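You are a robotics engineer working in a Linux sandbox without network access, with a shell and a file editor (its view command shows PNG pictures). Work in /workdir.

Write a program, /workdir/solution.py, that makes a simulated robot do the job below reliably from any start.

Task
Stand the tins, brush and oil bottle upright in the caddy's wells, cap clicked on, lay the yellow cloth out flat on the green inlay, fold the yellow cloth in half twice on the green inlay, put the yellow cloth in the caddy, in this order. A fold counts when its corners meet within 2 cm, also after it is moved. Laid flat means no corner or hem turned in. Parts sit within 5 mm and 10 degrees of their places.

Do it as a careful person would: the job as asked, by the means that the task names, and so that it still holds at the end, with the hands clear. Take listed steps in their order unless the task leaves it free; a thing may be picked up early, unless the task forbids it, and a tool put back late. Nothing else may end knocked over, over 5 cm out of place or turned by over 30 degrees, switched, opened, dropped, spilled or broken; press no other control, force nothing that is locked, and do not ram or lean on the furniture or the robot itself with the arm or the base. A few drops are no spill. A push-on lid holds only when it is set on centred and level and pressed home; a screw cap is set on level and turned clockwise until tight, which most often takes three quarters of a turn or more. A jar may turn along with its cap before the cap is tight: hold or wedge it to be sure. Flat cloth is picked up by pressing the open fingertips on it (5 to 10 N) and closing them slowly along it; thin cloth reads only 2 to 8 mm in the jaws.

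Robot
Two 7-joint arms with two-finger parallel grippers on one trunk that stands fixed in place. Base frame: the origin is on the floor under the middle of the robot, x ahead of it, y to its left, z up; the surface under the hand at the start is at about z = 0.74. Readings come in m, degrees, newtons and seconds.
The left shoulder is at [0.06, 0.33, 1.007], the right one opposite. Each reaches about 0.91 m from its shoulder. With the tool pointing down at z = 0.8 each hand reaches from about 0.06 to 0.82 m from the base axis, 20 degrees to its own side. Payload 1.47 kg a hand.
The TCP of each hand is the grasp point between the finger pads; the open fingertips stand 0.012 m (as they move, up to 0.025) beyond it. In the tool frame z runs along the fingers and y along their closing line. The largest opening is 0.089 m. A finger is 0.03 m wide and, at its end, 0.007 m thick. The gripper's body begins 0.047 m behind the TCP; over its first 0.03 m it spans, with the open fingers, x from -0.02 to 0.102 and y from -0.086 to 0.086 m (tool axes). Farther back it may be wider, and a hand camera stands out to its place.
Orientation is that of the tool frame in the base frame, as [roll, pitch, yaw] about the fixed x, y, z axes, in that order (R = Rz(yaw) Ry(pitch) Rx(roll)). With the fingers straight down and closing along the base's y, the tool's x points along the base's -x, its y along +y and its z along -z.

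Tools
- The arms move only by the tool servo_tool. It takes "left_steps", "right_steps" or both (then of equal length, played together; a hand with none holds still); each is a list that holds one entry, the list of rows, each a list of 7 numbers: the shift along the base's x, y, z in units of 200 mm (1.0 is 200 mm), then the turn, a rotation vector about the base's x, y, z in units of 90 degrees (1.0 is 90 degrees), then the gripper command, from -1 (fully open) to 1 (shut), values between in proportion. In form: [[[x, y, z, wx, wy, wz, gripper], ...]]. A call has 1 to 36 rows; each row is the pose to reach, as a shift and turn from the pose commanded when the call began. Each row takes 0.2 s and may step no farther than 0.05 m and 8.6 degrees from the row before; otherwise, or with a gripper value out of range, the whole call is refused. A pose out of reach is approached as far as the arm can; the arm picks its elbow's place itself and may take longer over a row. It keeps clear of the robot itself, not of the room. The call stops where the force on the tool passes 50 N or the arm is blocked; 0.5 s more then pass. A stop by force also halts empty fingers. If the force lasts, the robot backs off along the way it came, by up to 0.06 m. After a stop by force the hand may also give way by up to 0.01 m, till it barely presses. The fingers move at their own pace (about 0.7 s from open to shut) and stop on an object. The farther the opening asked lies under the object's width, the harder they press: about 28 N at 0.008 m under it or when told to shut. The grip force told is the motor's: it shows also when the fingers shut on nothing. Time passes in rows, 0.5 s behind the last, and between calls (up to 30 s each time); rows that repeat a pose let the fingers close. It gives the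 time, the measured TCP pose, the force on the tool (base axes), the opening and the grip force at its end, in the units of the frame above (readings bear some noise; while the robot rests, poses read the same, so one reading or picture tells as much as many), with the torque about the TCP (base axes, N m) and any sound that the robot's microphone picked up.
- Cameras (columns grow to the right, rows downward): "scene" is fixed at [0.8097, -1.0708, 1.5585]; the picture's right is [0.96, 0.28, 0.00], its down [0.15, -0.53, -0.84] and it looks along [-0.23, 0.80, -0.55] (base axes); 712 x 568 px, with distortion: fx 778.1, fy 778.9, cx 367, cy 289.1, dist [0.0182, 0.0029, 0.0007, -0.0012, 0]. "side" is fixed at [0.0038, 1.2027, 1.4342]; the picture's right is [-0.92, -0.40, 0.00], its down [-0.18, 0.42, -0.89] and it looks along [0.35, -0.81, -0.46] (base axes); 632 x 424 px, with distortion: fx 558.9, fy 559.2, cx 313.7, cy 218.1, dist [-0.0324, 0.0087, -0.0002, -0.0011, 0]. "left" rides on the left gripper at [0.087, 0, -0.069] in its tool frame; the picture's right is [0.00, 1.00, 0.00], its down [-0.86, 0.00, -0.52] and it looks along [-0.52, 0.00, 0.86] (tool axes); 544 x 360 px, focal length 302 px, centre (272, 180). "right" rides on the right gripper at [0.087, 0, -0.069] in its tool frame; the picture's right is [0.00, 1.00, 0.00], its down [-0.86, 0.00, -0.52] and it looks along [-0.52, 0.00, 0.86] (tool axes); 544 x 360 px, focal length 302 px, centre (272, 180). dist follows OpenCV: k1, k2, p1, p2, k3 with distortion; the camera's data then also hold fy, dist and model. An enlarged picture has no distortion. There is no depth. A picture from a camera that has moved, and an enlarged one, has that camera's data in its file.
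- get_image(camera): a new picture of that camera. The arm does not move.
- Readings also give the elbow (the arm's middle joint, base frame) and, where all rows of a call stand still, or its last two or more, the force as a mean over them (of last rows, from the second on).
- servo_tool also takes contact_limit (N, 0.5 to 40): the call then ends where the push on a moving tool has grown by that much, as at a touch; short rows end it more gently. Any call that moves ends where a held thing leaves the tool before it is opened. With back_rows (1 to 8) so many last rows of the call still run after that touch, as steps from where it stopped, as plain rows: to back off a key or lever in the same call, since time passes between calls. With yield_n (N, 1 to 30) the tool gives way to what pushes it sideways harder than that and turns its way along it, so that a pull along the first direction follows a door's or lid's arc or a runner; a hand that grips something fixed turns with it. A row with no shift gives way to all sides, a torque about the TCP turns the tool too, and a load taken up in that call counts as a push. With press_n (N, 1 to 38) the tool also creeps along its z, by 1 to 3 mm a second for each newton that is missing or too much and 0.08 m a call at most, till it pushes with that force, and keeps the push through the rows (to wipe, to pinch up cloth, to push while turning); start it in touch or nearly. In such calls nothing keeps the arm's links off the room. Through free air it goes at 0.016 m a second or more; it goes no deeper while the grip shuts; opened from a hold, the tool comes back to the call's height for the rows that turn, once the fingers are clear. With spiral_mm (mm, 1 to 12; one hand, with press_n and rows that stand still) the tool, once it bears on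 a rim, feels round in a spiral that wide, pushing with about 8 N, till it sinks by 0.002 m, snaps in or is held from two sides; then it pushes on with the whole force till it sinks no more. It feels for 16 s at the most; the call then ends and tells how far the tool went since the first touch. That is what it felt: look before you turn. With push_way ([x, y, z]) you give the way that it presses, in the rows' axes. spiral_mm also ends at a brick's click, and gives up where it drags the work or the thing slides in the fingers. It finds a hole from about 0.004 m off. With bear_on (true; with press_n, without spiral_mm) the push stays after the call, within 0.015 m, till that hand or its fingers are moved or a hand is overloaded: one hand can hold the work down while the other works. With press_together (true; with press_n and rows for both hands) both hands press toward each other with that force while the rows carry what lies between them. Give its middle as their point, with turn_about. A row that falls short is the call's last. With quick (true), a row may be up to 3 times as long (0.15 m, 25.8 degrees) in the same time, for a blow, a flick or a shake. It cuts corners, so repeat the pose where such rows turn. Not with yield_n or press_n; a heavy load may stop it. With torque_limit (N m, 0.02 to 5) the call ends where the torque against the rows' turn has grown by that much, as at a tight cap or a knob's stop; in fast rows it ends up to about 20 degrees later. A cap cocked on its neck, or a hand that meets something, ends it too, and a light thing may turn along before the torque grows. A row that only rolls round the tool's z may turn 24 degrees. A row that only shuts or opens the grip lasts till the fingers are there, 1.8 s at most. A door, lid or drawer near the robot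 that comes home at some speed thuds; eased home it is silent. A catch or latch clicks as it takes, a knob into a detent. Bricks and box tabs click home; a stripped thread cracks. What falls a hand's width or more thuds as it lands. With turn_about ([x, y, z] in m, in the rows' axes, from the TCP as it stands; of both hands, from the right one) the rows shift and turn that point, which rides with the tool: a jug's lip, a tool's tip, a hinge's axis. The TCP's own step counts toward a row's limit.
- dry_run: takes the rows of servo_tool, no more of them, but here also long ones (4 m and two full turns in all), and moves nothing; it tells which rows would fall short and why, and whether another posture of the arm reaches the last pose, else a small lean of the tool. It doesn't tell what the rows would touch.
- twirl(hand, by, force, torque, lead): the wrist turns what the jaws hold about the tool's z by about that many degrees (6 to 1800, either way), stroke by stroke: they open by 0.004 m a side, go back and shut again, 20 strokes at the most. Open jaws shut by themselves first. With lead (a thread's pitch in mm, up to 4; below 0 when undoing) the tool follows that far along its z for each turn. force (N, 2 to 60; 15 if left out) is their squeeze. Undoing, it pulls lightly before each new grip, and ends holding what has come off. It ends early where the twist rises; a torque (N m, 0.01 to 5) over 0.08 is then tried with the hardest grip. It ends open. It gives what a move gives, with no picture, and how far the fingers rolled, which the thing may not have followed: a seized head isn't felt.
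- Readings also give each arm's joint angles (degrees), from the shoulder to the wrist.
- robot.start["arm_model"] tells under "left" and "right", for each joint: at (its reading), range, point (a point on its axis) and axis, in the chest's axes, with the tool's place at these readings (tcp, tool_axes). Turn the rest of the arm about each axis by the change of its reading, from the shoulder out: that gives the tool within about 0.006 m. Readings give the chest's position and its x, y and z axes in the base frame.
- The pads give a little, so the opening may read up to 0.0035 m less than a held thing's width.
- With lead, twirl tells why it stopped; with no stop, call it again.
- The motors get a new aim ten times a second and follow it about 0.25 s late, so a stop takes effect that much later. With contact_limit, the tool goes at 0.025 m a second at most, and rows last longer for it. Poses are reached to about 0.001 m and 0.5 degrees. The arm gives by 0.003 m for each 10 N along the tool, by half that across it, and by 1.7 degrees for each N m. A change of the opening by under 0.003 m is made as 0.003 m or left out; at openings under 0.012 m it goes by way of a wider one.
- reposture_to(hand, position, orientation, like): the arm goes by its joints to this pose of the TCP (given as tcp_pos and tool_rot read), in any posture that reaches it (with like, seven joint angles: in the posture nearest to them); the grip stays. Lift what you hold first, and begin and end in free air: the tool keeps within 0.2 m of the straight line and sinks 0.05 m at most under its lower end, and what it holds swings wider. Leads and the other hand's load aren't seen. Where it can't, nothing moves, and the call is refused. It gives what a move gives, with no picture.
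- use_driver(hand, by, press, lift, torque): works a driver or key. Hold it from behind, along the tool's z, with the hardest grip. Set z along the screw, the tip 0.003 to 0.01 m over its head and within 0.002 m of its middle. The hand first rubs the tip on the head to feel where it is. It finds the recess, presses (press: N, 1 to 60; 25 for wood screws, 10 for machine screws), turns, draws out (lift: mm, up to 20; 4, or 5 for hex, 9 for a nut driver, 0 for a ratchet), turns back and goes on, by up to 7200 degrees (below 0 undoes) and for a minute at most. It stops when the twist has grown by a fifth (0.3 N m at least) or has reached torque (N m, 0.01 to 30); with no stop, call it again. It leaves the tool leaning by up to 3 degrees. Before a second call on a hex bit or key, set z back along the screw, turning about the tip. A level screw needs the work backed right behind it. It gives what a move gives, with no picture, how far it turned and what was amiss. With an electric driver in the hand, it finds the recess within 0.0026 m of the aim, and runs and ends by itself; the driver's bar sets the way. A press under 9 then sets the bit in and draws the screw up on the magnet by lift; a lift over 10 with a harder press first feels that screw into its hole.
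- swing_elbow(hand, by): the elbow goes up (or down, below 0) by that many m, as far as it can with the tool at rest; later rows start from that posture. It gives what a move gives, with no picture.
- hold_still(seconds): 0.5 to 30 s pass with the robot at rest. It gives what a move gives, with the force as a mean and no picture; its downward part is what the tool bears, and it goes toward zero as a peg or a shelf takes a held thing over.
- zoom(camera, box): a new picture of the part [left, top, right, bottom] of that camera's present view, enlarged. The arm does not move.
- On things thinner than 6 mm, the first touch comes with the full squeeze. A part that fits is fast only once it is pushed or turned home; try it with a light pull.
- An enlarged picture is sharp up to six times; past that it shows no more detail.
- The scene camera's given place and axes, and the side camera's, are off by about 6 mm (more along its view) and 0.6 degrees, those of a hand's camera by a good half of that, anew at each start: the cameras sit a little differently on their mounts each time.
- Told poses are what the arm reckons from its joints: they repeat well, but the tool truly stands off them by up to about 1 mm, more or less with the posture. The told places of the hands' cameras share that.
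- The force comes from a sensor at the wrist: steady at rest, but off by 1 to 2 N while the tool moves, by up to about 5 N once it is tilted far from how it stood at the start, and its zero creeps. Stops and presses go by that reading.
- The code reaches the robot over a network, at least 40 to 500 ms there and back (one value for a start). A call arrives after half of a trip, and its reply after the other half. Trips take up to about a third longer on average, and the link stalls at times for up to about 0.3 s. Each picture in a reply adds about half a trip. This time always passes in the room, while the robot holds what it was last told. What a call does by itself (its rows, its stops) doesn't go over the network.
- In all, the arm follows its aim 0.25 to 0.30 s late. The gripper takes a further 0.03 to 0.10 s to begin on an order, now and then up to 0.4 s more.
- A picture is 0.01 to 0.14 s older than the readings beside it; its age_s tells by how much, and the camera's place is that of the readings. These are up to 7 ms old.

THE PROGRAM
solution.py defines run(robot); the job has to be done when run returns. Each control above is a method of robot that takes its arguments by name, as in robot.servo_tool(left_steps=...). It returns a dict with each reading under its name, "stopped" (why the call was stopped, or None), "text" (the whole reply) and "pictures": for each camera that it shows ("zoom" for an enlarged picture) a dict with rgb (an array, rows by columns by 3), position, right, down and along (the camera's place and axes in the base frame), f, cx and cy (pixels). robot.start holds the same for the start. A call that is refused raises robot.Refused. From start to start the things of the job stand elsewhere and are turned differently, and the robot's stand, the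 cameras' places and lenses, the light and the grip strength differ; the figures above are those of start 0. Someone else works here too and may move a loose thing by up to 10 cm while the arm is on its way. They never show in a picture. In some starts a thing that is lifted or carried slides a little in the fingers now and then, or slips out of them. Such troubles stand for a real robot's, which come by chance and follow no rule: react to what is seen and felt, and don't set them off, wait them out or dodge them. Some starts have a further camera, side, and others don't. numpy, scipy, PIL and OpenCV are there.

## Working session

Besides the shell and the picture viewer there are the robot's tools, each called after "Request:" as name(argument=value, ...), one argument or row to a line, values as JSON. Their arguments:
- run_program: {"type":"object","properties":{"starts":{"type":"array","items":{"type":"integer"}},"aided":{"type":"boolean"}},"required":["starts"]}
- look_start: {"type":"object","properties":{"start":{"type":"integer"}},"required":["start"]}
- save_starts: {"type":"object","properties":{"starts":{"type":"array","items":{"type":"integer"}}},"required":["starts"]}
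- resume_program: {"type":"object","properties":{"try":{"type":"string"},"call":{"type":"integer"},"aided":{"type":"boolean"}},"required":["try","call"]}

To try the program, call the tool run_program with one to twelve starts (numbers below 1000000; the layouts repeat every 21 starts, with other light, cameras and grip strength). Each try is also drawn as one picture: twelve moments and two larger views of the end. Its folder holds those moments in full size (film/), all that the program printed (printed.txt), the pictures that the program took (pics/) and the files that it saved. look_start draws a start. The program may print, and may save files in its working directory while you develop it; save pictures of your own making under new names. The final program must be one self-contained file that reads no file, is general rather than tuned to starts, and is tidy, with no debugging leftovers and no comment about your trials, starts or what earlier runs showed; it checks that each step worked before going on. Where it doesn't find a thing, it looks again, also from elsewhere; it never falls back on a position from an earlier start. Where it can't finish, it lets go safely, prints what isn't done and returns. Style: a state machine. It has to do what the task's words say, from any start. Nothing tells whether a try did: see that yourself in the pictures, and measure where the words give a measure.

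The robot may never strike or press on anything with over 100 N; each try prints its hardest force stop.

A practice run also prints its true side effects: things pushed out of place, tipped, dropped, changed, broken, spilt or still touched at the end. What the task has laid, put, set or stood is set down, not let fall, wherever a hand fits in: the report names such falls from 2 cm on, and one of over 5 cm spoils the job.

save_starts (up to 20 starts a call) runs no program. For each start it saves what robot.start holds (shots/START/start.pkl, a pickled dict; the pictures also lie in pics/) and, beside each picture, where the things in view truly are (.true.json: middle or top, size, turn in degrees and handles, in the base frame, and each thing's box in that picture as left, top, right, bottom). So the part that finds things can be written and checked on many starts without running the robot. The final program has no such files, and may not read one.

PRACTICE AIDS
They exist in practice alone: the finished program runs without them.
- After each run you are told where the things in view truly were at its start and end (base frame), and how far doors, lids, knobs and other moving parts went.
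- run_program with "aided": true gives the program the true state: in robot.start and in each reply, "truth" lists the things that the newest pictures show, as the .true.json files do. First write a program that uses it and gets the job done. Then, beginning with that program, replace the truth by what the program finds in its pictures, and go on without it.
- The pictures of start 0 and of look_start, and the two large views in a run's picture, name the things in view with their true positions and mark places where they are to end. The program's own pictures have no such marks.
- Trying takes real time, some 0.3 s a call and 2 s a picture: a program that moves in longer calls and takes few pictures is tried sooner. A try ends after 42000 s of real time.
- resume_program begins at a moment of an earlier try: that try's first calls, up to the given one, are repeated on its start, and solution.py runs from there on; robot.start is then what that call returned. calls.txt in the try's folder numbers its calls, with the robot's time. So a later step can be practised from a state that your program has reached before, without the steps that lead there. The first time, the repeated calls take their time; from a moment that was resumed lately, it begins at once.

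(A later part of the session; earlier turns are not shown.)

```bash
cd /workdir && grep -n "^#192\|^#746" runs/078_start24/log.txt runs/078_start31/log.txt | cut -c300-700; echo; sed -n '/^#699/,$p' runs/078_start34/log.txt | cut -c1-250 | head -14; sed -n '/^#714/,$p' runs/078_start34/log.txt | grep -vE "dry_run|press " | cut -c1-200 | head -50; grep -E "SHEET" runs/078_start34/log.txt | tail -5 | cut -c1-200
```

```text
ool passed its limit at 53 N (the readings are from after the stop) (hand on the other arm); the commanded pose is


ed its limit at 50 N (the readings are from after the stop); the commanded pose is now the measured one

#699 servo_tool t=1301.2 real8  n1 L[0.7882, -0.0283, 0.7721][-14, 29, -7] F[0.5, 0.3, 0.3] w0.0432 g0.0 n1 R[0.5319, -0.0581, 0.7686][-56, -3, 5] F[0.4, 0.8, -0.7] w0.0432 g0.1
#700 servo_tool t=1302.8 real8 {'press_n': 5.8, 'push_way': [0, 0, -1]} n4 L[0.7889, -0.029, 0.7697][-14, 30, -7] F[-0.6, 0.6, 5.4] w0.0436 g0.6 n4 R[0.5326, -0.0572, 0.7659][-55, -3, 5] F[0.3, 1.3, 6.2] w0.0436 g0.6
   press left 4.9 -0.69 [29.58 -7.  ]
   press right 7.1 -0.1 [-2.51  4.7 ]
#701 servo_tool t=1304.3 real7 {'press_n': 5.8, 'push_way': [0, 0, -1]} n4 L[0.7891, -0.0286, 0.7692][-14, 30, -6] F[-0.5, 0.7, 5.9] w0.0436 g0.4 n4 R[0.5326, -0.0572, 0.7659][-55, -3, 5] F[0.1, 1.2, 6.5] w0.0436 g0.5
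   press left 5.4 -0.66 [29.73 -6.44]
   press right 7.4 -0.28 [-2.51  4.7 ]
#702 servo_tool t=1305.9 real8 {'press_n': 5.8, 'push_way': [0, 0, -1]} n4 L[0.7889, -0.0293, 0.7692][-14, 30, -6] F[0.6, -0.5, 4.6] w0.0436 g0.1 n4 R[0.5327, -0.0572, 0.7659][-55, -3, 5] F[-0.9, 0.2, 5.6] w0.0436 g0.3
   press left 4.1 -0.7 [29.91 -5.67]
   press right 6.5 -1.01 [-2.51  4.7 ]
#703 servo_tool t=1307.5 real9 {'press_n': 5.8, 'push_way': [0, 0, -1]} n4 L[0.7893, -0.0296, 0.7693][-14, 30, -5] F[0.6, 0.5, 5.8] w0.0436 g0.2 n4 R[0.5324, -0.0575, 0.766][-55, -2, 5] F[-0.1, 0.8, 6.0] w0.0436 g0.6
   press left 5.3 0.15 [29.77 -5.43]
   press right 6.9 1.21 [-2.    5.18]
#704 servo_tool t=1309.1 real9 {'press_n': 5.8, 'push_way': [0, 0, -1]} n4 L[0.7892, -0.0296, 0.7693][-14, 30, -5] F[0.6, 0.6, 5.8] w0.0436 g0.3 n4 R[0.5329, -0.0572, 0.7659][-55, -3, 5] F[-1.2, 0.9, 6.8] w0.044 g2.0
#714 servo_tool t=1337.6 real11  n1 L[0.7875, -0.0301, 0.7789][-13, 30, -6] F[0.4, 0.2, 0.3] w0.0136 g0.4 n1 R[0.5343, -0.0579, 0.7773][-56, -3, 5] F[0.0, 0.9, -0.7] w0.014 g0.1 | stops so far: 1
#715 servo_tool t=1339.4 real9  n5 L[0.7869, -0.0301, 0.8294][-13, 30, -6] F[0.3, 0.1, 0.4] w0.0196 g0.0 n5 R[0.5336, -0.0582, 0.8265][-56, -3, 5] F[0.1, 0.8, -1.1] w0.02 g0.1 | stops so far: 1
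===== look_at_cloth None 715
#716 servo_tool t=1343.2 real3  n15 L[0.5382, 0.1013, 1.1166][0, 31, 0] F[0.3, 0.2, 0.3] w0.0888 g0.2 n15 R[0.3599, -0.3796, 1.0804][0, 0, 0] F[0.0, 0.5, -1.1] w0.0888 g0.0 | stops so far: 1
#717 servo_tool t=1344.2 real1  n1 L[0.5386, 0.1012, 1.116][0, 31, 0] F[0.3, 0.4, 0.2] w0.0888 g0.1 | stops so far: 1
#718 get_image t=None real1 {'camera': 'left'}
#719 zoom t=None real1 {'camera': 'left', 'box': [106, 22, 424, 232]}
   kept 18 look
   SHEET k18 area 0.896 L [295, 293] W [390, 360] short [118, 119, -85, -70, 0, -4, -4, 2] over [-101, 9, -32] | open 0.89 c [[107, 3, 0], [386, 53, 0], [393, 379, 15], [107, 385, 13]] pairs [382, 326
===== judge_cloth None 719
===== spread_cloth None 719
#721 servo_tool t=1351.9 real15  n21 L[0.7884, 0.289, 0.7958][-2, 18, -1] F[0.3, 0.3, 0.5] w0.0424 g0.1 n21 R[0.5218, 0.2951, 0.7966][34, 30, 20] F[-2.1, 0.4, 0.3] w0.0428 g0.1 | stops so far: 1
   choose 7.48 9.66 -3 [([0.8050000071525574, 0.29899999499320984], 0.8), ([0.514, 0.314], 1.0)]
#722 servo_tool t=1353.1 real19  n2 L[0.7875, 0.2881, 0.7788][-2, 18, 0] F[0.2, 0.4, 1.0] w0.0428 g0.0 n2 R[0.5207, 0.2946, 0.7799][34, 30, 21] F[-1.9, 0.4, 0.4] w0.0428 g0.0 | stops so far: 1
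#723 servo_tool t=1354.1 real20  n1 L[0.7888, 0.2883, 0.7713][-2, 18, 0] F[0.2, 0.5, 1.4] w0.0428 g0.1 n1 R[0.521, 0.2945, 0.7712][34, 30, 20] F[-1.9, 0.3, 0.2] w0.0428 g0.0 | stops so far: 1
#724 servo_tool t=1355.7 real36 {'press_n': 6.7, 'push_way': [0, 0, -1]} n4 L[0.7894, 0.2884, 0.7695][-2, 18, -1] F[-1.0, 0.6, 5.6] w0.0428 g0.4 n4 R[0.5219, 0.2945, 0.7693][34, 30, 20] F[-1.8, -0.5, 
#725 servo_tool t=1357.4 real39 {'press_n': 6.7, 'push_way': [0, 0, -1]} n4 L[0.7894, 0.2881, 0.769][-2, 18, -2] F[-0.6, 0.5, 6.3] w0.0428 g0.8 n4 R[0.5218, 0.2944, 0.7692][34, 30, 20] F[-1.4, -0.7, 6
#726 servo_tool t=1358.9 real36 {'press_n': 6.7, 'push_way': [0, 0, -1]} n4 L[0.7893, 0.2889, 0.7687][-2, 18, -2] F[-0.6, 0.4, 6.6] w0.0428 g1.0 n4 R[0.5216, 0.2948, 0.7693][34, 30, 20] F[-1.5, 0.1, 7
#727 servo_tool t=1360.5 real42 {'press_n': 6.7, 'push_way': [0, 0, -1]} n4 L[0.7895, 0.2891, 0.7686][-2, 18, -3] F[-0.2, 0.9, 6.3] w0.0428 g1.0 n4 R[0.5217, 0.2952, 0.7692][34, 30, 20] F[-2.8, -0.6, 
#728 servo_tool t=1362.1 real41 {'press_n': 6.7, 'push_way': [0, 0, -1]} n4 L[0.7897, 0.2892, 0.7686][-2, 18, -3] F[-2.0, 0.5, 8.1] w0.0428 g0.1 n4 R[0.5212, 0.2951, 0.7693][34, 31, 19] F[-0.8, 1.5, 6
#729 servo_tool t=1363.7 real41 {'press_n': 6.7, 'push_way': [0, 0, -1]} n4 L[0.7896, 0.2891, 0.7686][-2, 18, -3] F[-1.0, 0.7, 6.7] w0.0428 g0.5 n4 R[0.5214, 0.2952, 0.7693][34, 31, 20] F[-2.8, 0.7, 7
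#730 servo_tool t=1365.3 real33 {'press_n': 6.7, 'push_way': [0, 0, -1]} n4 L[0.7896, 0.2891, 0.7686][-2, 18, -3] F[-1.0, 0.7, 6.5] w0.0428 g0.4 n4 R[0.5213, 0.2951, 0.7693][34, 30, 19] F[-2.9, 0.7, 7
#731 servo_tool t=1374.5 real189 {'press_n': 6.7, 'push_way': [0, 0, -1]} n11 L[0.7891, 0.2876, 0.7703][-2, 18, -3] F[-0.9, -0.2, 6.6] w0.0064 g6.0 n11 R[0.5236, 0.2936, 0.7708][34, 31, 19] F[1.4, 0.3
   SLACK [(0.0064, 6.0), (0.0044, 2.4)]
#732 servo_tool t=1387.2 real193  n3 L[0.7884, 0.2881, 0.7708][-2, 18, -3] F[-0.1, 0.5, 2.1] w0.0068 g2.1 n3 R[0.5238, 0.2927, 0.771][34, 31, 19] F[-0.9, 0.3, 0.8] w0.0028 g20.9 | stops so far: 1
   SLACK [(0.0068, 2.1)]
#733 servo_tool t=1393.4 real113  n3 L[0.7884, 0.288, 0.7708][-2, 18, -3] F[-0.3, 0.5, 2.0] w0.0068 g2.4 | stops so far: 1
   SLACK [(0.0068, 2.4)]
#734 servo_tool t=1399.6 real109  n3 L[0.7884, 0.288, 0.7708][-2, 18, -3] F[-0.2, 0.5, 2.0] w0.0068 g2.8 | stops so far: 1
   NIP 6 [0.0068, 0.0028]
#735 servo_tool t=1401.6 real34 {'press_n': 3, 'push_way': [0, 0, -1]} n3 L[0.7883, 0.288, 0.7708][-2, 18, -3] F[0.2, 0.4, 2.6] w0.0044 g26.7 n3 R[0.5235, 0.293, 0.7699][34, 31, 19] F[-1.3, 0.1, 3.6] 
#736 servo_tool t=1402.8 real20  n2 L[0.7881, 0.2881, 0.7938][-2, 18, -3] F[0.1, 0.4, 0.2] w0.0044 g26.5 n2 R[0.5228, 0.2925, 0.7929][34, 30, 19] F[-1.6, 0.7, 0.1] w0.0028 g21.2 | stops so far: 1
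   PINCH 0.0 [0.0044, 0.0028] [[-1.814, 18.017, -3.085, 0.0], [34.12, 30.434, 18.736, 0.0]]
#737 servo_tool t=1408.7 real99  n24 L[0.5305, 0.2671, 1.1567][76, 4, 17] F[0.5, 0.3, -0.3] w0.0036 g26.3 n24 R[0.4696, 0.0095, 1.1536][113, -14, 33] F[-0.6, 2.5, -1.0] w0.0024 g21.2 | stops so far: 1
#738 servo_tool t=1410.5 real29  n4 L[0.468, 0.242, 1.2025][91, 0, 18] F[0.3, 0.1, -0.3] w0.0036 g25.5 n4 R[0.4768, -0.0243, 1.1978][127, -22, 29] F[0.6, 2.6, -0.9] w0.0024 g21.6 | stops so far: 1
#739 servo_tool t=1411.8 real15 {'contact_limit': 3} n6 L[0.468, 0.2466, 1.2021][91, 0, 18] F[0.1, 0.4, -0.3] w0.0036 g25.6 n6 R[0.4762, -0.0276, 1.198][127, -22, 29] F[0.5, 2.4, -0.9] w0.0024 g21.4 |
   TAUT 0.2704 [ 0.1  0.4 -0.3] [ 0.5  2.4 -0.9]
#740 servo_tool t=1413.8 real24  n6 L[0.4665, 0.2512, 1.203][91, 0, 0] F[0.6, 0.2, -0.5] w0.0036 g25.2 n6 R[0.4676, -0.0144, 1.2041][127, 0, 0] F[0.2, 0.2, -1.0] w0.0024 g21.3 | stops so far: 1
   DRAPE 0.4 0.445
#741 servo_tool t=1416.5 real27  n9 L[0.3472, 0.2511, 1.0641][91, 0, 0] F[0.6, 0.3, 0.0] w0.0036 g25.8 n9 R[0.347, -0.0137, 1.0627][127, 0, 0] F[0.0, 0.1, -0.9] w0.0024 g21.1 | stops so far: 1
#742 servo_tool t=1421.2 real51  n19 L[0.7809, 0.2521, 0.7885][91, 6, -1] F[-0.6, 0.3, 1.8] w0.0036 g25.9 n19 R[0.7764, -0.0174, 0.7874][127, 18, 8] F[-1.2, 0.2, 0.2] w0.0024 g21.1 | stops so far: 1
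#743 servo_tool t=1422.4 real14  n2 L[0.8042, 0.2513, 0.7759][91, 12, -1] F[-1.5, 0.7, 9.2] w0.0036 g26.1 n2 R[0.7967, -0.0179, 0.7699][127, 24, 10] F[-1.5, 0.0, 0.3] w0.0024 g21.0 | stops so far: 1
#744 get_image t=None real5 {'camera': 'scene'}
    laid [[67, -30, 15], [17, 257, 13], [402, 328, 16], [400, 52, 21]] tips [[402, 330, 11], [399, 65, 7]]
#745 servo_tool t=1425.5 real42  n1 L[0.8043, 0.2511, 0.7787][91, 12, -1] F[0.8, 0.1, 2.1] w0.0132 g0.0 n1 R[0.7968, -0.0178, 0.7708][127, 24, 10] F[-1.1, 0.1, 2.4] w0.0132 g0.1 | stops so far: 1
#746 servo_tool t=1427.9 real26  n5 L[0.839, 0.2526, 0.8125][91, 20, -2] F[0.4, 0.4, 0.3] w0.0204 g0.0 n5 R[0.8321, -0.0194, 0.8226][127, 36, 15] F[-1.9, 0.2, 0.5] w0.0204 g0.1 | stops so far: 1
===== look_at_cloth None 746
   SHEET k14 area 0.978 L [413, 398] W [297, 290] short [1, 12, 2, 6, -1, -2, -4, 1] over [-47, -44, -77] | open 0.97 c [[434, 336, 30], [462, 58, 3], [47, 46, 0], [54, 344, 0]] pairs [381, 415, 281, 
   SHEET k15 area 0.966 L [405, 396] W [290, 295] short [8, 15, 6, 4, -5, -2, 2, 4] over [-79, -36, -85] | open 0.94 c [[475, 328, 22], [493, 45, 3], [83, 38, 1], [80, 336, 0]] pairs [396, 410, 284, 2
   SHEET k16 area 0.316 L [349, 254] W [122, 156] short  over [-12, -55, -95] | open 0.33 c [[74, 55, 13], [48, 114, 0], [327, 285, 11], [135, 141, 13]] pairs [105, 327, 66, 240, 342, 92]
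   SHEET k17 area 0.905 L [288, 295] W [390, 369] short [123, 118, -88, -77, -3, 1, -4, -2] over [-95, -6, -17] | open 0.89 c [[111, 19, 0], [398, 63, 8], [384, 402, 16], [96, 399, 14]] pairs [381, 33
   SHEET k18 area 0.896 L [295, 293] W [390, 360] short [118, 119, -85, -70, 0, -4, -4, 2] over [-101, 9, -32] | open 0.89 c [[107, 3, 0], [386, 53, 0], [393, 379, 15], [107, 385, 13]] pairs [382, 326
```

View /workdir/runs/078_start34/film.png

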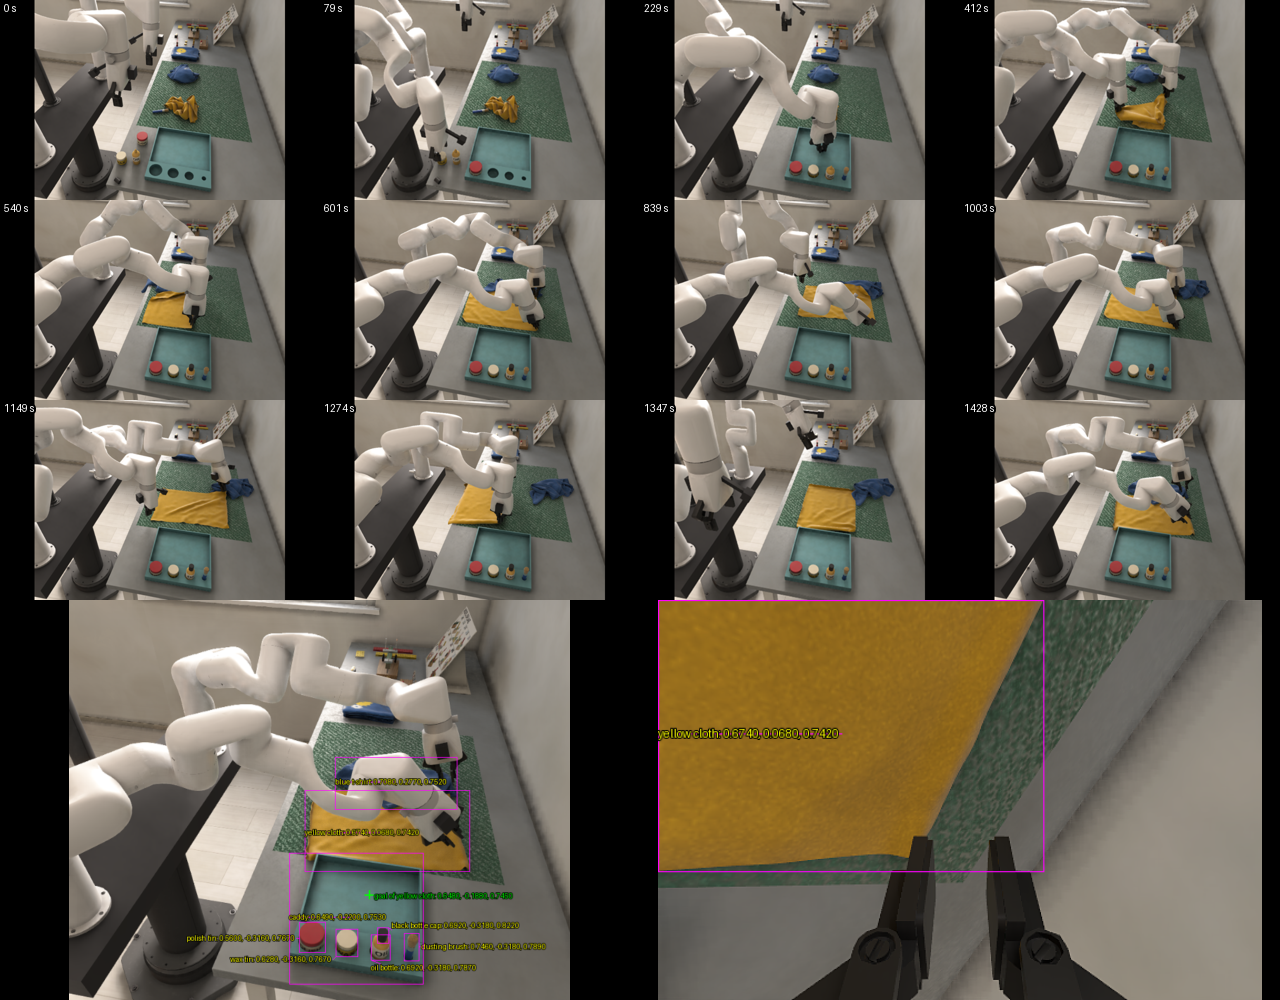

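```bash
cd /workdir && ls && cat dev/mk.sh && cat dev/m23.py && wc -l src/*.py && tail -30 solution.py
```

```text
dev
pics
runs
shots
solution.py
src
start0
#!/bin/bash
cd /workdir; cat src/*.py dev/debug.py "$@" > solution.py; python3 -c "import ast;ast.parse(open('solution.py').read())"
def cs(F):
    F.arms.call('get_image',camera='scene'); return np.array(TRUTH['yellow cloth']['own_corners'])*1000
def closing(F,poses,var,w):
    A=F.arms; f={'A':4.5,'E':8}.get(var,5); reading=F.press(poses,f); P=dict(press_n=reading,push_way=DOWN)
    def to(o,n,more=1,**k):
        A.move({h:[moved(A.pose(h),opening=A.opening[h]+(o-A.opening[h])*k/n) for k in (*range(1,n+1),*[n]*more)] for h in HANDS},**k)
    R={}
    if var in 'AE': to(0,8,2,**P)
    else:
        to(0.02,7,**P); to(0.012,2,**P)
        if var=='B': to(0,2,**P)
        if var=='C': R=dict(press_n=reading+9,push_way=DOWN); A.move({h:[A.pose(h)]*3 for h in HANDS},**R); to(0,2,**R)
        if var=='D': A.move({h:[moved(A.pose(h),0.003*UP)] for h in HANDS}); to(0,2)
    ws=[[round(1000*A.width(h),1) for h in HANDS]]; mid=cs(F)
    for _ in range(3):
        slack=[h for h in HANDS if A.read(h,'finger_force')<16]
        if slack: A.move({h:[moved(A.pose(h),opening=o) for o in (0.007,0,0)] for h in slack},**R); ws.append([round(1000*A.width(h),1) for h in HANDS])
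    return ws,mid,P
class Lab2(Lab):
    LIMIT=2900
    def square_cloth(self):
        if abs(self.sheet.skew)>0.008 and self.tries[self.square_cloth]<2: return Job.square_cloth(self)
        return self.fold_cloth
    def fold_cloth_again(self):
        F,A,S=self.folder,self.arms,self.sheet; near,y=F.inlay.near,F.inlay.right+0.23
        c0=cs(F); right=np.argsort(c0[:,1])[:2]; left=np.argsort(c0[:,1])[2:]
        lo=[k for k in right if k in self.inner][0]; up=[k for k in right if k not in self.inner][0]
        llo=[k for k in left if k in self.inner][0]; lup=[k for k in left if k not in self.inner][0]
        o=[lo,up,lup,llo]; log('   ORDER',o,c0[o].round().tolist())
        seed=int(abs(self.arms.robot.start['left_tcp_pos'][0])*1e4+abs(self.arms.robot.start['right_tcp_pos'][1])*1e4); w=0.056; first=True
        for i,cell in enumerate((12,20,16,8,4,18,14,10,6,20,16,12,8,4)):
            if _time.time()-_T0>self.LIMIT: break
            var='ABCDE'[(i+seed)%5]
            if i: S=F.look()
            c1=cs(F); side=cell<=12
            pts=[S.point(a,0 if side else 1)+(1 if side else -1)*unit(S.point(a,1)-S.point(a,0))*((cell if side else 24-cell)*0.012375+0.001) for a in (1,0)]
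            if i==0: pts=[S.point(a,0.5) for a in (1,0)]
            line=unit(pts[0]-pts[1]); aside=across(line)
            pinches={'left':Pinch(pts[0]-0.04*line,azimuth(aside),w),'right':Pinch(pts[1]+0.018*line,azimuth(aside),w)}
            xy=np.array([near-0.01,y]); hold=None
            for _,hd in F.holds_for(pinches,xy,0.16):
                if F.approach(hd.poses): hold=hd; break
            if hold is None: log('   RES no hold',cell); continue
            ph=[round(float(((pinches['right'].point*1000-c1[k,:2])@aside*(1 if side else -1)+6.19)%12.375-6.19),1) for k in ((lo,up) if side else (llo,lup))]
            ws,mid,P=closing(F,hold.poses,var,w); c2=cs(F); F.lift(HANDS,0.015); c3=cs(F)
            slip=lambda c:[int(round(((c-c1)[up]-(c-c1)[lo])[:2]@aside)),int(round(((c-c1)[llo]-(c-c1)[lup])[:2]@aside))]
            log('   RES',i,cell,var,'phase',ph,ws,'lifted',[round(1000*A.width(h),1) for h in HANDS],[round(float(A.read(h,'finger_force'))) for h in HANDS],'slip',slip(mid),slip(c2),slip(c3),'W',round(1000*S.width(0)))
            A.move({h:[moved(A.pose(h),-0.012*UP)] for h in HANDS}); A.move({h:[A.pose(h)]*3 for h in HANDS},**P)
            F.unpinch({h:moved(q,opening=w+0.006) for h,q in hold.poses.items()},P['press_n']); A.move({h:[moved(A.pose(h),0.04*UP)] for h in HANDS})
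        return None
    def fold_cloth(self):
        c=cs(self.folder); self.inner=list(np.argsort(c[:,0])[2:]); return Job.fold_cloth(self)
def run(robot):
    truth0(robot); J=Lab2(robot); J.run(); print('rounds',J.rounds,int(_time.time()-_T0))
   334 src/10_motion.py
   209 src/20_camera.py
    80 src/30_edges.py
   158 src/40_shapes.py
   151 src/50_room.py
   115 src/55_scout.py
   116 src/60_grips.py
   252 src/65_stower.py
   187 src/70_cloth.py
   252 src/75_pincher.py
   325 src/80_folder.py
   210 src/90_job.py
  2389 total
        F,A,S=self.folder,self.arms,self.sheet; near,y=F.inlay.near,F.inlay.right+0.23
        c0=cs(F); right=np.argsort(c0[:,1])[:2]; left=np.argsort(c0[:,1])[2:]
        lo=[k for k in right if k in self.inner][0]; up=[k for k in right if k not in self.inner][0]
        llo=[k for k in left if k in self.inner][0]; lup=[k for k in left if k not in self.inner][0]
        o=[lo,up,lup,llo]; log('   ORDER',o,c0[o].round().tolist())
        seed=int(abs(self.arms.robot.start['left_tcp_pos'][0])*1e4+abs(self.arms.robot.start['right_tcp_pos'][1])*1e4); w=0.056; first=True
        for i,cell in enumerate((12,20,16,8,4,18,14,10,6,20,16,12,8,4)):
            if _time.time()-_T0>self.LIMIT: break
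            var='ABCDE'[(i+seed)%5]
            if i: S=F.look()
            c1=cs(F); side=cell<=12
            pts=[S.point(a,0 if side else 1)+(1 if side else -1)*unit(S.point(a,1)-S.point(a,0))*((cell if side else 24-cell)*0.012375+0.001) for a in (1,0)]
            if i==0: pts=[S.point(a,0.5) for a in (1,0)]
            line=unit(pts[0]-pts[1]); aside=across(line)
            pinches={'left':Pinch(pts[0]-0.04*line,azimuth(aside),w),'right':Pinch(pts[1]+0.018*line,azimuth(aside),w)}
            xy=np.array([near-0.01,y]); hold=None
            for _,hd in F.holds_for(pinches,xy,0.16):
                if F.approach(hd.poses): hold=hd; break
            if hold is None: log('   RES no hold',cell); continue
            ph=[round(float(((pinches['right'].point*1000-c1[k,:2])@aside*(1 if side else -1)+6.19)%12.375-6.19),1) for k in ((lo,up) if side else (llo,lup))]
            ws,mid,P=closing(F,hold.poses,var,w); c2=cs(F); F.lift(HANDS,0.015); c3=cs(F)
            slip=lambda c:[int(round(((c-c1)[up]-(c-c1)[lo])[:2]@aside)),int(round(((c-c1)[llo]-(c-c1)[lup])[:2]@aside))]
            log('   RES',i,cell,var,'phase',ph,ws,'lifted',[round(1000*A.width(h),1) for h in HANDS],[round(float(A.read(h,'finger_force'))) for h in HANDS],'slip',slip(mid),slip(c2),slip(c3),'W',round(1000*S.width(0)))
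            A.move({h:[moved(A.pose(h),-0.012*UP)] for h in HANDS}); A.move({h:[A.pose(h)]*3 for h in HANDS},**P)
            F.unpinch({h:moved(q,opening=w+0.006) for h,q in hold.poses.items()},P['press_n']); A.move({h:[moved(A.pose(h),0.04*UP)] for h in HANDS})
        return None
    def fold_cloth(self):
        c=cs(self.folder); self.inner=list(np.argsort(c[:,0])[2:]); return Job.fold_cloth(self)
def run(robot):
    truth0(robot); J=Lab2(robot); J.run(); print('rounds',J.rounds,int(_time.time()-_T0))
```

```bash
cd /workdir && cat src/75_pincher.py
```

```text
# ----------------------------------------------------------------------------
# Looking at the cloth, pinching it and letting it go
# ----------------------------------------------------------------------------

# Where the cloth is pinched, the azimuth along which the jaws had best close, and from how wide.
Pinch = collections.namedtuple("Pinch", "point way opening")
DOWN = [0, 0, -1]


def pinching(pinch, level, face, lean):
    """The pose whose fingertips rest on both sides of the pinch's point."""
    q = pose((0, 0, 0), face, lean, pinch.opening)
    heel = -PAD * np.clip(lean / 8, -1, 1)
    q[:3] = at(pinch.point, level) - axes(q) @ [heel, 0, tip_length(pinch.opening)]
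    q[:2] -= 0.008 * np.clip(lean / 15, -1, 1) * heading(face)
    return q


def resting(hand, q, level, by=(0.0, 0.0), opening=0.0):
    """The pose with its tips shifted, and its lowest point at a level."""
    q = moved(by_tip(hand, at(tip_of(q)[:2] + by, level + 0.003), q[3], q[4:6]), opening=opening)
    return moved(q, UP * (level - lowest(q)))


class Hold:
    """The poses in which both hands have the cloth, to be carried about as one."""

    def __init__(self, poses, table):
        self.poses, self.table = poses, table
        left, right = (tip_of(poses[h])[:2] for h in HANDS)
        self.middle, self.span, self.line = (left + right) / 2, norm(left - right), 90 + wrap(azimuth(left - right) - 90)

    def at(self, xy, height, line=90.0, back=0.0):
        """The poses with their middle over xy, the left hand at the azimuth `line` from the right one,
        and the fingers leaned back toward the cloth that they draw."""
        turn = line - self.line
        spin, half = turning(np.radians(turn) * UP)[:2, :2], heading(line) * self.span / 2
        return {h: by_tip(h, at(xy + SIDE[h] * half, self.table + height), q[3] + turn, spin @ q[4:6] + back * heading(line + 90))
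                for h, q in self.poses.items()}

    def straighten(self, xy, height):
        """Takes as much lean out of the hands as they can do without, side by side over xy."""
        leaning = self.poses
        for share in np.linspace(0, 1, 5):
            self.poses = {h: pose(q, q[3], share * q[4:6], q[6]) for h, q in leaning.items()}
            if arms_gap(*self.at(xy, height).values()) > 0.03:
                break

    def lifting(self, xy, height):
        """The stations that lift the cloth and turn it on the way to xy, till the hands stand abreast."""
        first = min(height, 0.15)
        return [self.at(self.middle + share * (xy - self.middle), first + share * (height - first),
                        self.line + share * (90 - self.line)) for share in np.linspace(0, 1, 6)]


class Pincher:
    def __init__(self, scout):
        self.scout, self.arms, self.eyes, self.room = scout, scout.arms, scout.eyes, scout.room
        self.inlay = None

    def overview(self, xy):
        view = self.scout.view_of("left", at(xy, self.room.table), 0.48, (0, -8, -16, -24), (0,))
        if view is None:
            raise Trouble("the left hand cannot look at the inlay")
        return view

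    def find_inlay(self):
        for x, y in ((-0.09, 0.3), (-0.15, 0.2), (0.0, 0.35)):
            self.inlay = Inlay.find(self.overview(self.room.caddy.top[:2] + (x, y)), self.room.table)
            if self.inlay:
                caddy = self.room.caddy
                self.inlay.right = max(self.inlay.right, *(caddy.point(*caddy.HALF * (s, 1))[1] + 0.005 for s in (-1, 1)))
                log('   inlay', self.inlay.near, self.inlay.right, self.inlay.left, len(self.inlay.others), self.room.caddy.top, self.room.caddy.yaw, self.eyes.correction['left'].tolist())  #DBG
                return
        raise Trouble("the inlay was not found")

    def look(self):
        """The cloth as it lies now, from as many places as it takes to see all of it."""
        inlay, level = self.inlay, self.room.table + 0.002
        plan = Plan((inlay.near - 0.1, inlay.right - 0.3), (inlay.near + 0.62, inlay.right + 0.6), 0.001)
        spots = np.array([(0.17, 0.18), (0.05, 0.18), (0.3, 0.18), (0.2, -0.02), (0.2, 0.38)]) + (inlay.near, inlay.right)
        self.scout.travel({"left": viewing(at(spots[0], level), 0.48), "right": Scout.PARKED["right"]})
        views = []
        for spot in spots:
            views.append(self.overview(spot))
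            sheet = Sheet.find(views, plan, level)
            if sheet and sheet.whole:
                break
        if sheet is None:
            raise Trouble("the cloth was not found")
        if len(views) == 1:
            low, high = sheet.border.min(0) - 0.015, sheet.border.max(0) + 0.015
            views.insert(0, self.eyes.zoom("left", views[0], np.array([at(low, level), at(high, level)])))
            sheet = Sheet.find(views, plan, level) or sheet
        logsheet(self, sheet, views)  #DBG
        return sheet

    def trails(self):
        """Whether the scene camera shows cloth at the table's edge."""
        inlay, view = self.inlay, self.eyes.look("scene")
        strip = Plan((inlay.near - 0.05, inlay.right - 0.02), (inlay.near + 0.005, inlay.left + 0.02), 0.004)
        return cloth_coloured(strip.lay(view, self.room.table)[0] * (view.grey.mean() / view.grey)).sum() > 12

    def wrists_clear(self, poses):
        return all(norm(q[4:6]) < 50 and self.room.clearance(*wrist_spheres(h, q)) > 0.01 for h, q in poses.items())

    def stances(self, hand, pinch, turn=0.0, offs=(0,)):
        """Poses for a pinch with their costs, cheapest first; the hand has to be free to turn on by `turn`."""
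        found, out, caddy = [], outward(hand, pinch.point), self.room.caddy
        level = caddy.tray()[2] if caddy.over_tray(at(pinch.point, 0)) else self.room.table
        for off, side in itertools.product(offs, (90, -90)):
            face = out + wrap(pinch.way + off + side - out)
            for lean in range(-24, 49, 6):
                q = pinching(pinch, level, face, lean)
                if abs(face - out) < 160 and abs(face + turn - out) < 155 and in_reach(hand, q) and self.wrists_clear({hand: q}):
                    centres, radii = hand_spheres(moved(q, 0.004 * UP))
                    if min(self.room.clearance(centres, radii), self.inlay.clearance(centres, radii)) > 0.0035:
                        found.append((abs(off) / 25 + abs(lean) / 30 + (lean / 40) ** 2 + abs(face + turn / 2 - out) / 300, q))
        return sorted(found, key=lambda f: f[0])[:30]

    def holds_for(self, pinches, xy, height, offs=(0,)):
        """The handiest holds at two pinches, {hand: pinch}, that can be lifted to over xy: [(cost, hold)]."""
        turn = wrap(90 - azimuth(pinches["left"].point - pinches["right"].point))
        options = [[(cost, q, arm_spheres(h, q)) for cost, q in self.stances(h, pinches[h], turn, offs)] for h in HANDS]
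        found = []
        for (a, left, first), (b, right, second) in sorted(itertools.product(*options), key=lambda o: o[0][0] + o[1][0])[:150]:
            hold = Hold({"left": left, "right": right}, self.room.table)
            gap = gap_between(first, second)
            if gap > 0.015 and all(abs(left[3] - h.poses["left"][3]) + abs(right[3] - h.poses["right"][3]) > 40 for _, h in found):
                gap = min([gap] + [arms_gap(*poses.values()) for poses in hold.lifting(xy, height)])
                found += [(a + b + 20 * max(0, 0.04 - gap), hold)] * (gap > 0.01)
            if len(found) == 3:
                break
        return found

    def approach(self, poses, onward=()):
        """Brings the hands to just over poses, each from its own side, if the arms can go there and onward."""
        over = {h: moved(q, 0.03 * UP) for h, q in poses.items()}
        aside = {h: drawn_in(h, moved(q, (-0.04, 0.1 * SIDE[h], 0.1))) for h, q in over.items()}
        for via in (None, aside):
            way = self.scout.way_to(over, via=via)
            apart = len(poses) == 1 or all(arms_gap(station["left"], station["right"]) > 0.012 for station in way)
            if apart and self.arms.can_follow(by_hand(way + [poses, *onward])):
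                self.arms.go(by_hand(way))
                return True
        return False

    def load(self, hand):
        """The force on a hand, and the torque about its fingertips."""
        q, force = self.arms.pose(hand), self.arms.force(hand)
        return np.array([force, self.arms.read(hand, "ft_torque") - np.cross(tip_of(q) - q[:3], force)])

    def press(self, poses, force):
        """Comes down from just over poses and presses on the cloth, rocking each hand until both of its
        fingertips bear alike. Returns the reading that stands for the force."""
        arms = self.arms
        arms.go({h: [moved(q, 0.013 * UP)] for h, q in poses.items()}, step=0.012)
        idle = {h: self.load(h) for h in poses}
        reading = float(np.clip(force + np.mean([load[0, 2] for load in idle.values()]), 2, 30))
        rock = {h: np.zeros(7) for h in poses}
        arms.move({h: [moved(q, 0.005 * UP)] for h, q in poses.items()})
        for _ in range(7):
            arms.move({h: [arms.pose(h) + rock[h]] * 4 for h in poses}, press_n=reading, push_way=DOWN)
            even = True
            for h, q in poses.items():
                push, torque = self.load(h) - idle[h]
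                line, lever = unit(axes(q)[:2, 1]), q[6] / 2 + 0.0035
                uneven = across(torque) @ line / (force * lever)
                rock[h][4:6] = line * np.clip(uneven, -1, 1) * 0.9
                even &= push[2] > 0.6 * force and (abs(uneven) < 0.15 or q[6] == 0)
                log('   press', h, round(push[2], 1), round(uneven, 2), arms.pose(h)[4:6].round(2))  #DBG
            if even:
                break
        return reading

    def holds(self, hand):
        return 0.0007 < self.arms.width(hand) < 0.02 and self.arms.opening[hand] < 0.001

    def nip(self, poses, force, inward=None):
        """Presses the open fingertips on the cloth and shuts them slowly, and once more where the cloth has
        given way and left them slack. A hand that has a way inward keeps that finger still, and sweeps the
        cloth's edge toward it with the other. Returns the reading that stands for the force."""
        arms = self.arms
        drift = {h: at(inward[h], 0) * q[6] / 2 if inward else np.zeros(3) for h, q in poses.items()}
        reading = self.press(poses, force)
        arms.move({h: [moved(arms.pose(h), share * drift[h], opening=q[6] * (1 - share)) for share in (*np.linspace(0, 1, 9), 1, 1)]
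                   for h, q in poses.items()}, press_n=reading, push_way=DOWN)
        for _ in range(3):
            slack = [h for h in poses if arms.read(h, "finger_force") < 16]
            if slack:
                log('   SLACK', [(arms.width(h), float(arms.read(h, "finger_force"))) for h in slack])  #DBG
                arms.move({h: [moved(arms.pose(h), opening=opening) for opening in (0.007, 0.0, 0.0)] for h in slack})
        log('   NIP', force, [arms.width(h) for h in poses])  #DBG
        return reading

    def unpinch(self, poses, reading):
        """Opens the pressing fingertips again, which draws the cloth out flat, and lifts them off it."""
        arms = self.arms
        arms.move({h: [moved(arms.pose(h), opening=share * q[6]) for share in (0.25, 0.5, 0.75, 1, 1, 1)]
                   for h, q in poses.items()}, press_n=reading, push_way=DOWN)
        arms.move({h: [moved(arms.pose(h), 0.008 * UP)] for h in poses})

    def lift(self, hands, height):
        """Lifts the pinched cloth a little and tells whether all hands hold it."""
        arms = self.arms
        arms.move({h: [arms.pose(h)] * 3 for h in hands}, press_n=3, push_way=DOWN)
        arms.go({h: [moved(arms.pose(h), share * height * UP) for share in (0.4, 1)] for h in hands})
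        log('   PINCH', 0.0, [arms.width(h) for h in hands], [arms.pose(h)[3:].round(3).tolist() for h in hands])  #DBG
        return all(self.holds(h) for h in hands)

    def pinch(self, poses, force, inward=None, lift=0.025):
        self.nip(poses, force, inward)
        return self.lift(poses, lift)

    def carry(self, stations, **options):
        self.arms.go(by_hand(stations), **options)
        if not all(self.holds(h) for h in stations[0]):
            raise Trouble("the cloth has slipped out")

    def lowered(self, poses, height):
        return {h: resting(h, q, self.room.table + height) for h, q in poses.items()}

    def let_go(self, hands, level, stroke=(0.0, 0.0)):
        """Opens the jaws, strokes the pinched bit down with their tips at a level, and lifts them."""
        arms, ways = self.arms, {}
        for h in hands:
            q = arms.pose(h)
            way = [resting(h, q, level, share * np.array(stroke), 0.02) for share in (0.33, 0.67, 1)]
            ways[h] = way + [moved(way[-1], 0.05 * UP)]
        arms.move({h: [moved(arms.pose(h), opening=0.014)] for h in hands})
        arms.move(ways)

    def set_down(self, hands=HANDS):
        """Lowers what the hands hold onto the inlay, where they are, and lets go."""
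        self.arms.move(by_hand([self.lowered({h: self.arms.pose(h) for h in hands}, 0.012)]), step=0.02, contact_limit=8)
        self.let_go(hands, min(lowest(self.arms.pose(h)) for h in hands))

    def bring_back(self):
        """Draws cloth that one hand or both still hold over the inlay and sets it down there."""
        arms, inlay = self.arms, self.inlay
        hands = [h for h in HANDS if self.holds(h)]
        if hands:
            if len(hands) == 1:
                self.scout.park(*(h for h in HANDS if h not in hands))
            middle = np.mean([tip_of(arms.pose(h)) for h in hands], axis=0)
            spot = np.array([inlay.near + 0.28, inlay.middle(SHORT), self.room.table + 0.09])
            lift = UP * max(0, spot[2] - middle[2])
            arms.move({h: [by_tip(h, tip_of(arms.pose(h)) + by, arms.pose(h)[3], arms.pose(h)[4:6]) for by in (lift, spot - middle)]
                       for h in hands}, step=0.03)
            self.set_down(hands)
```

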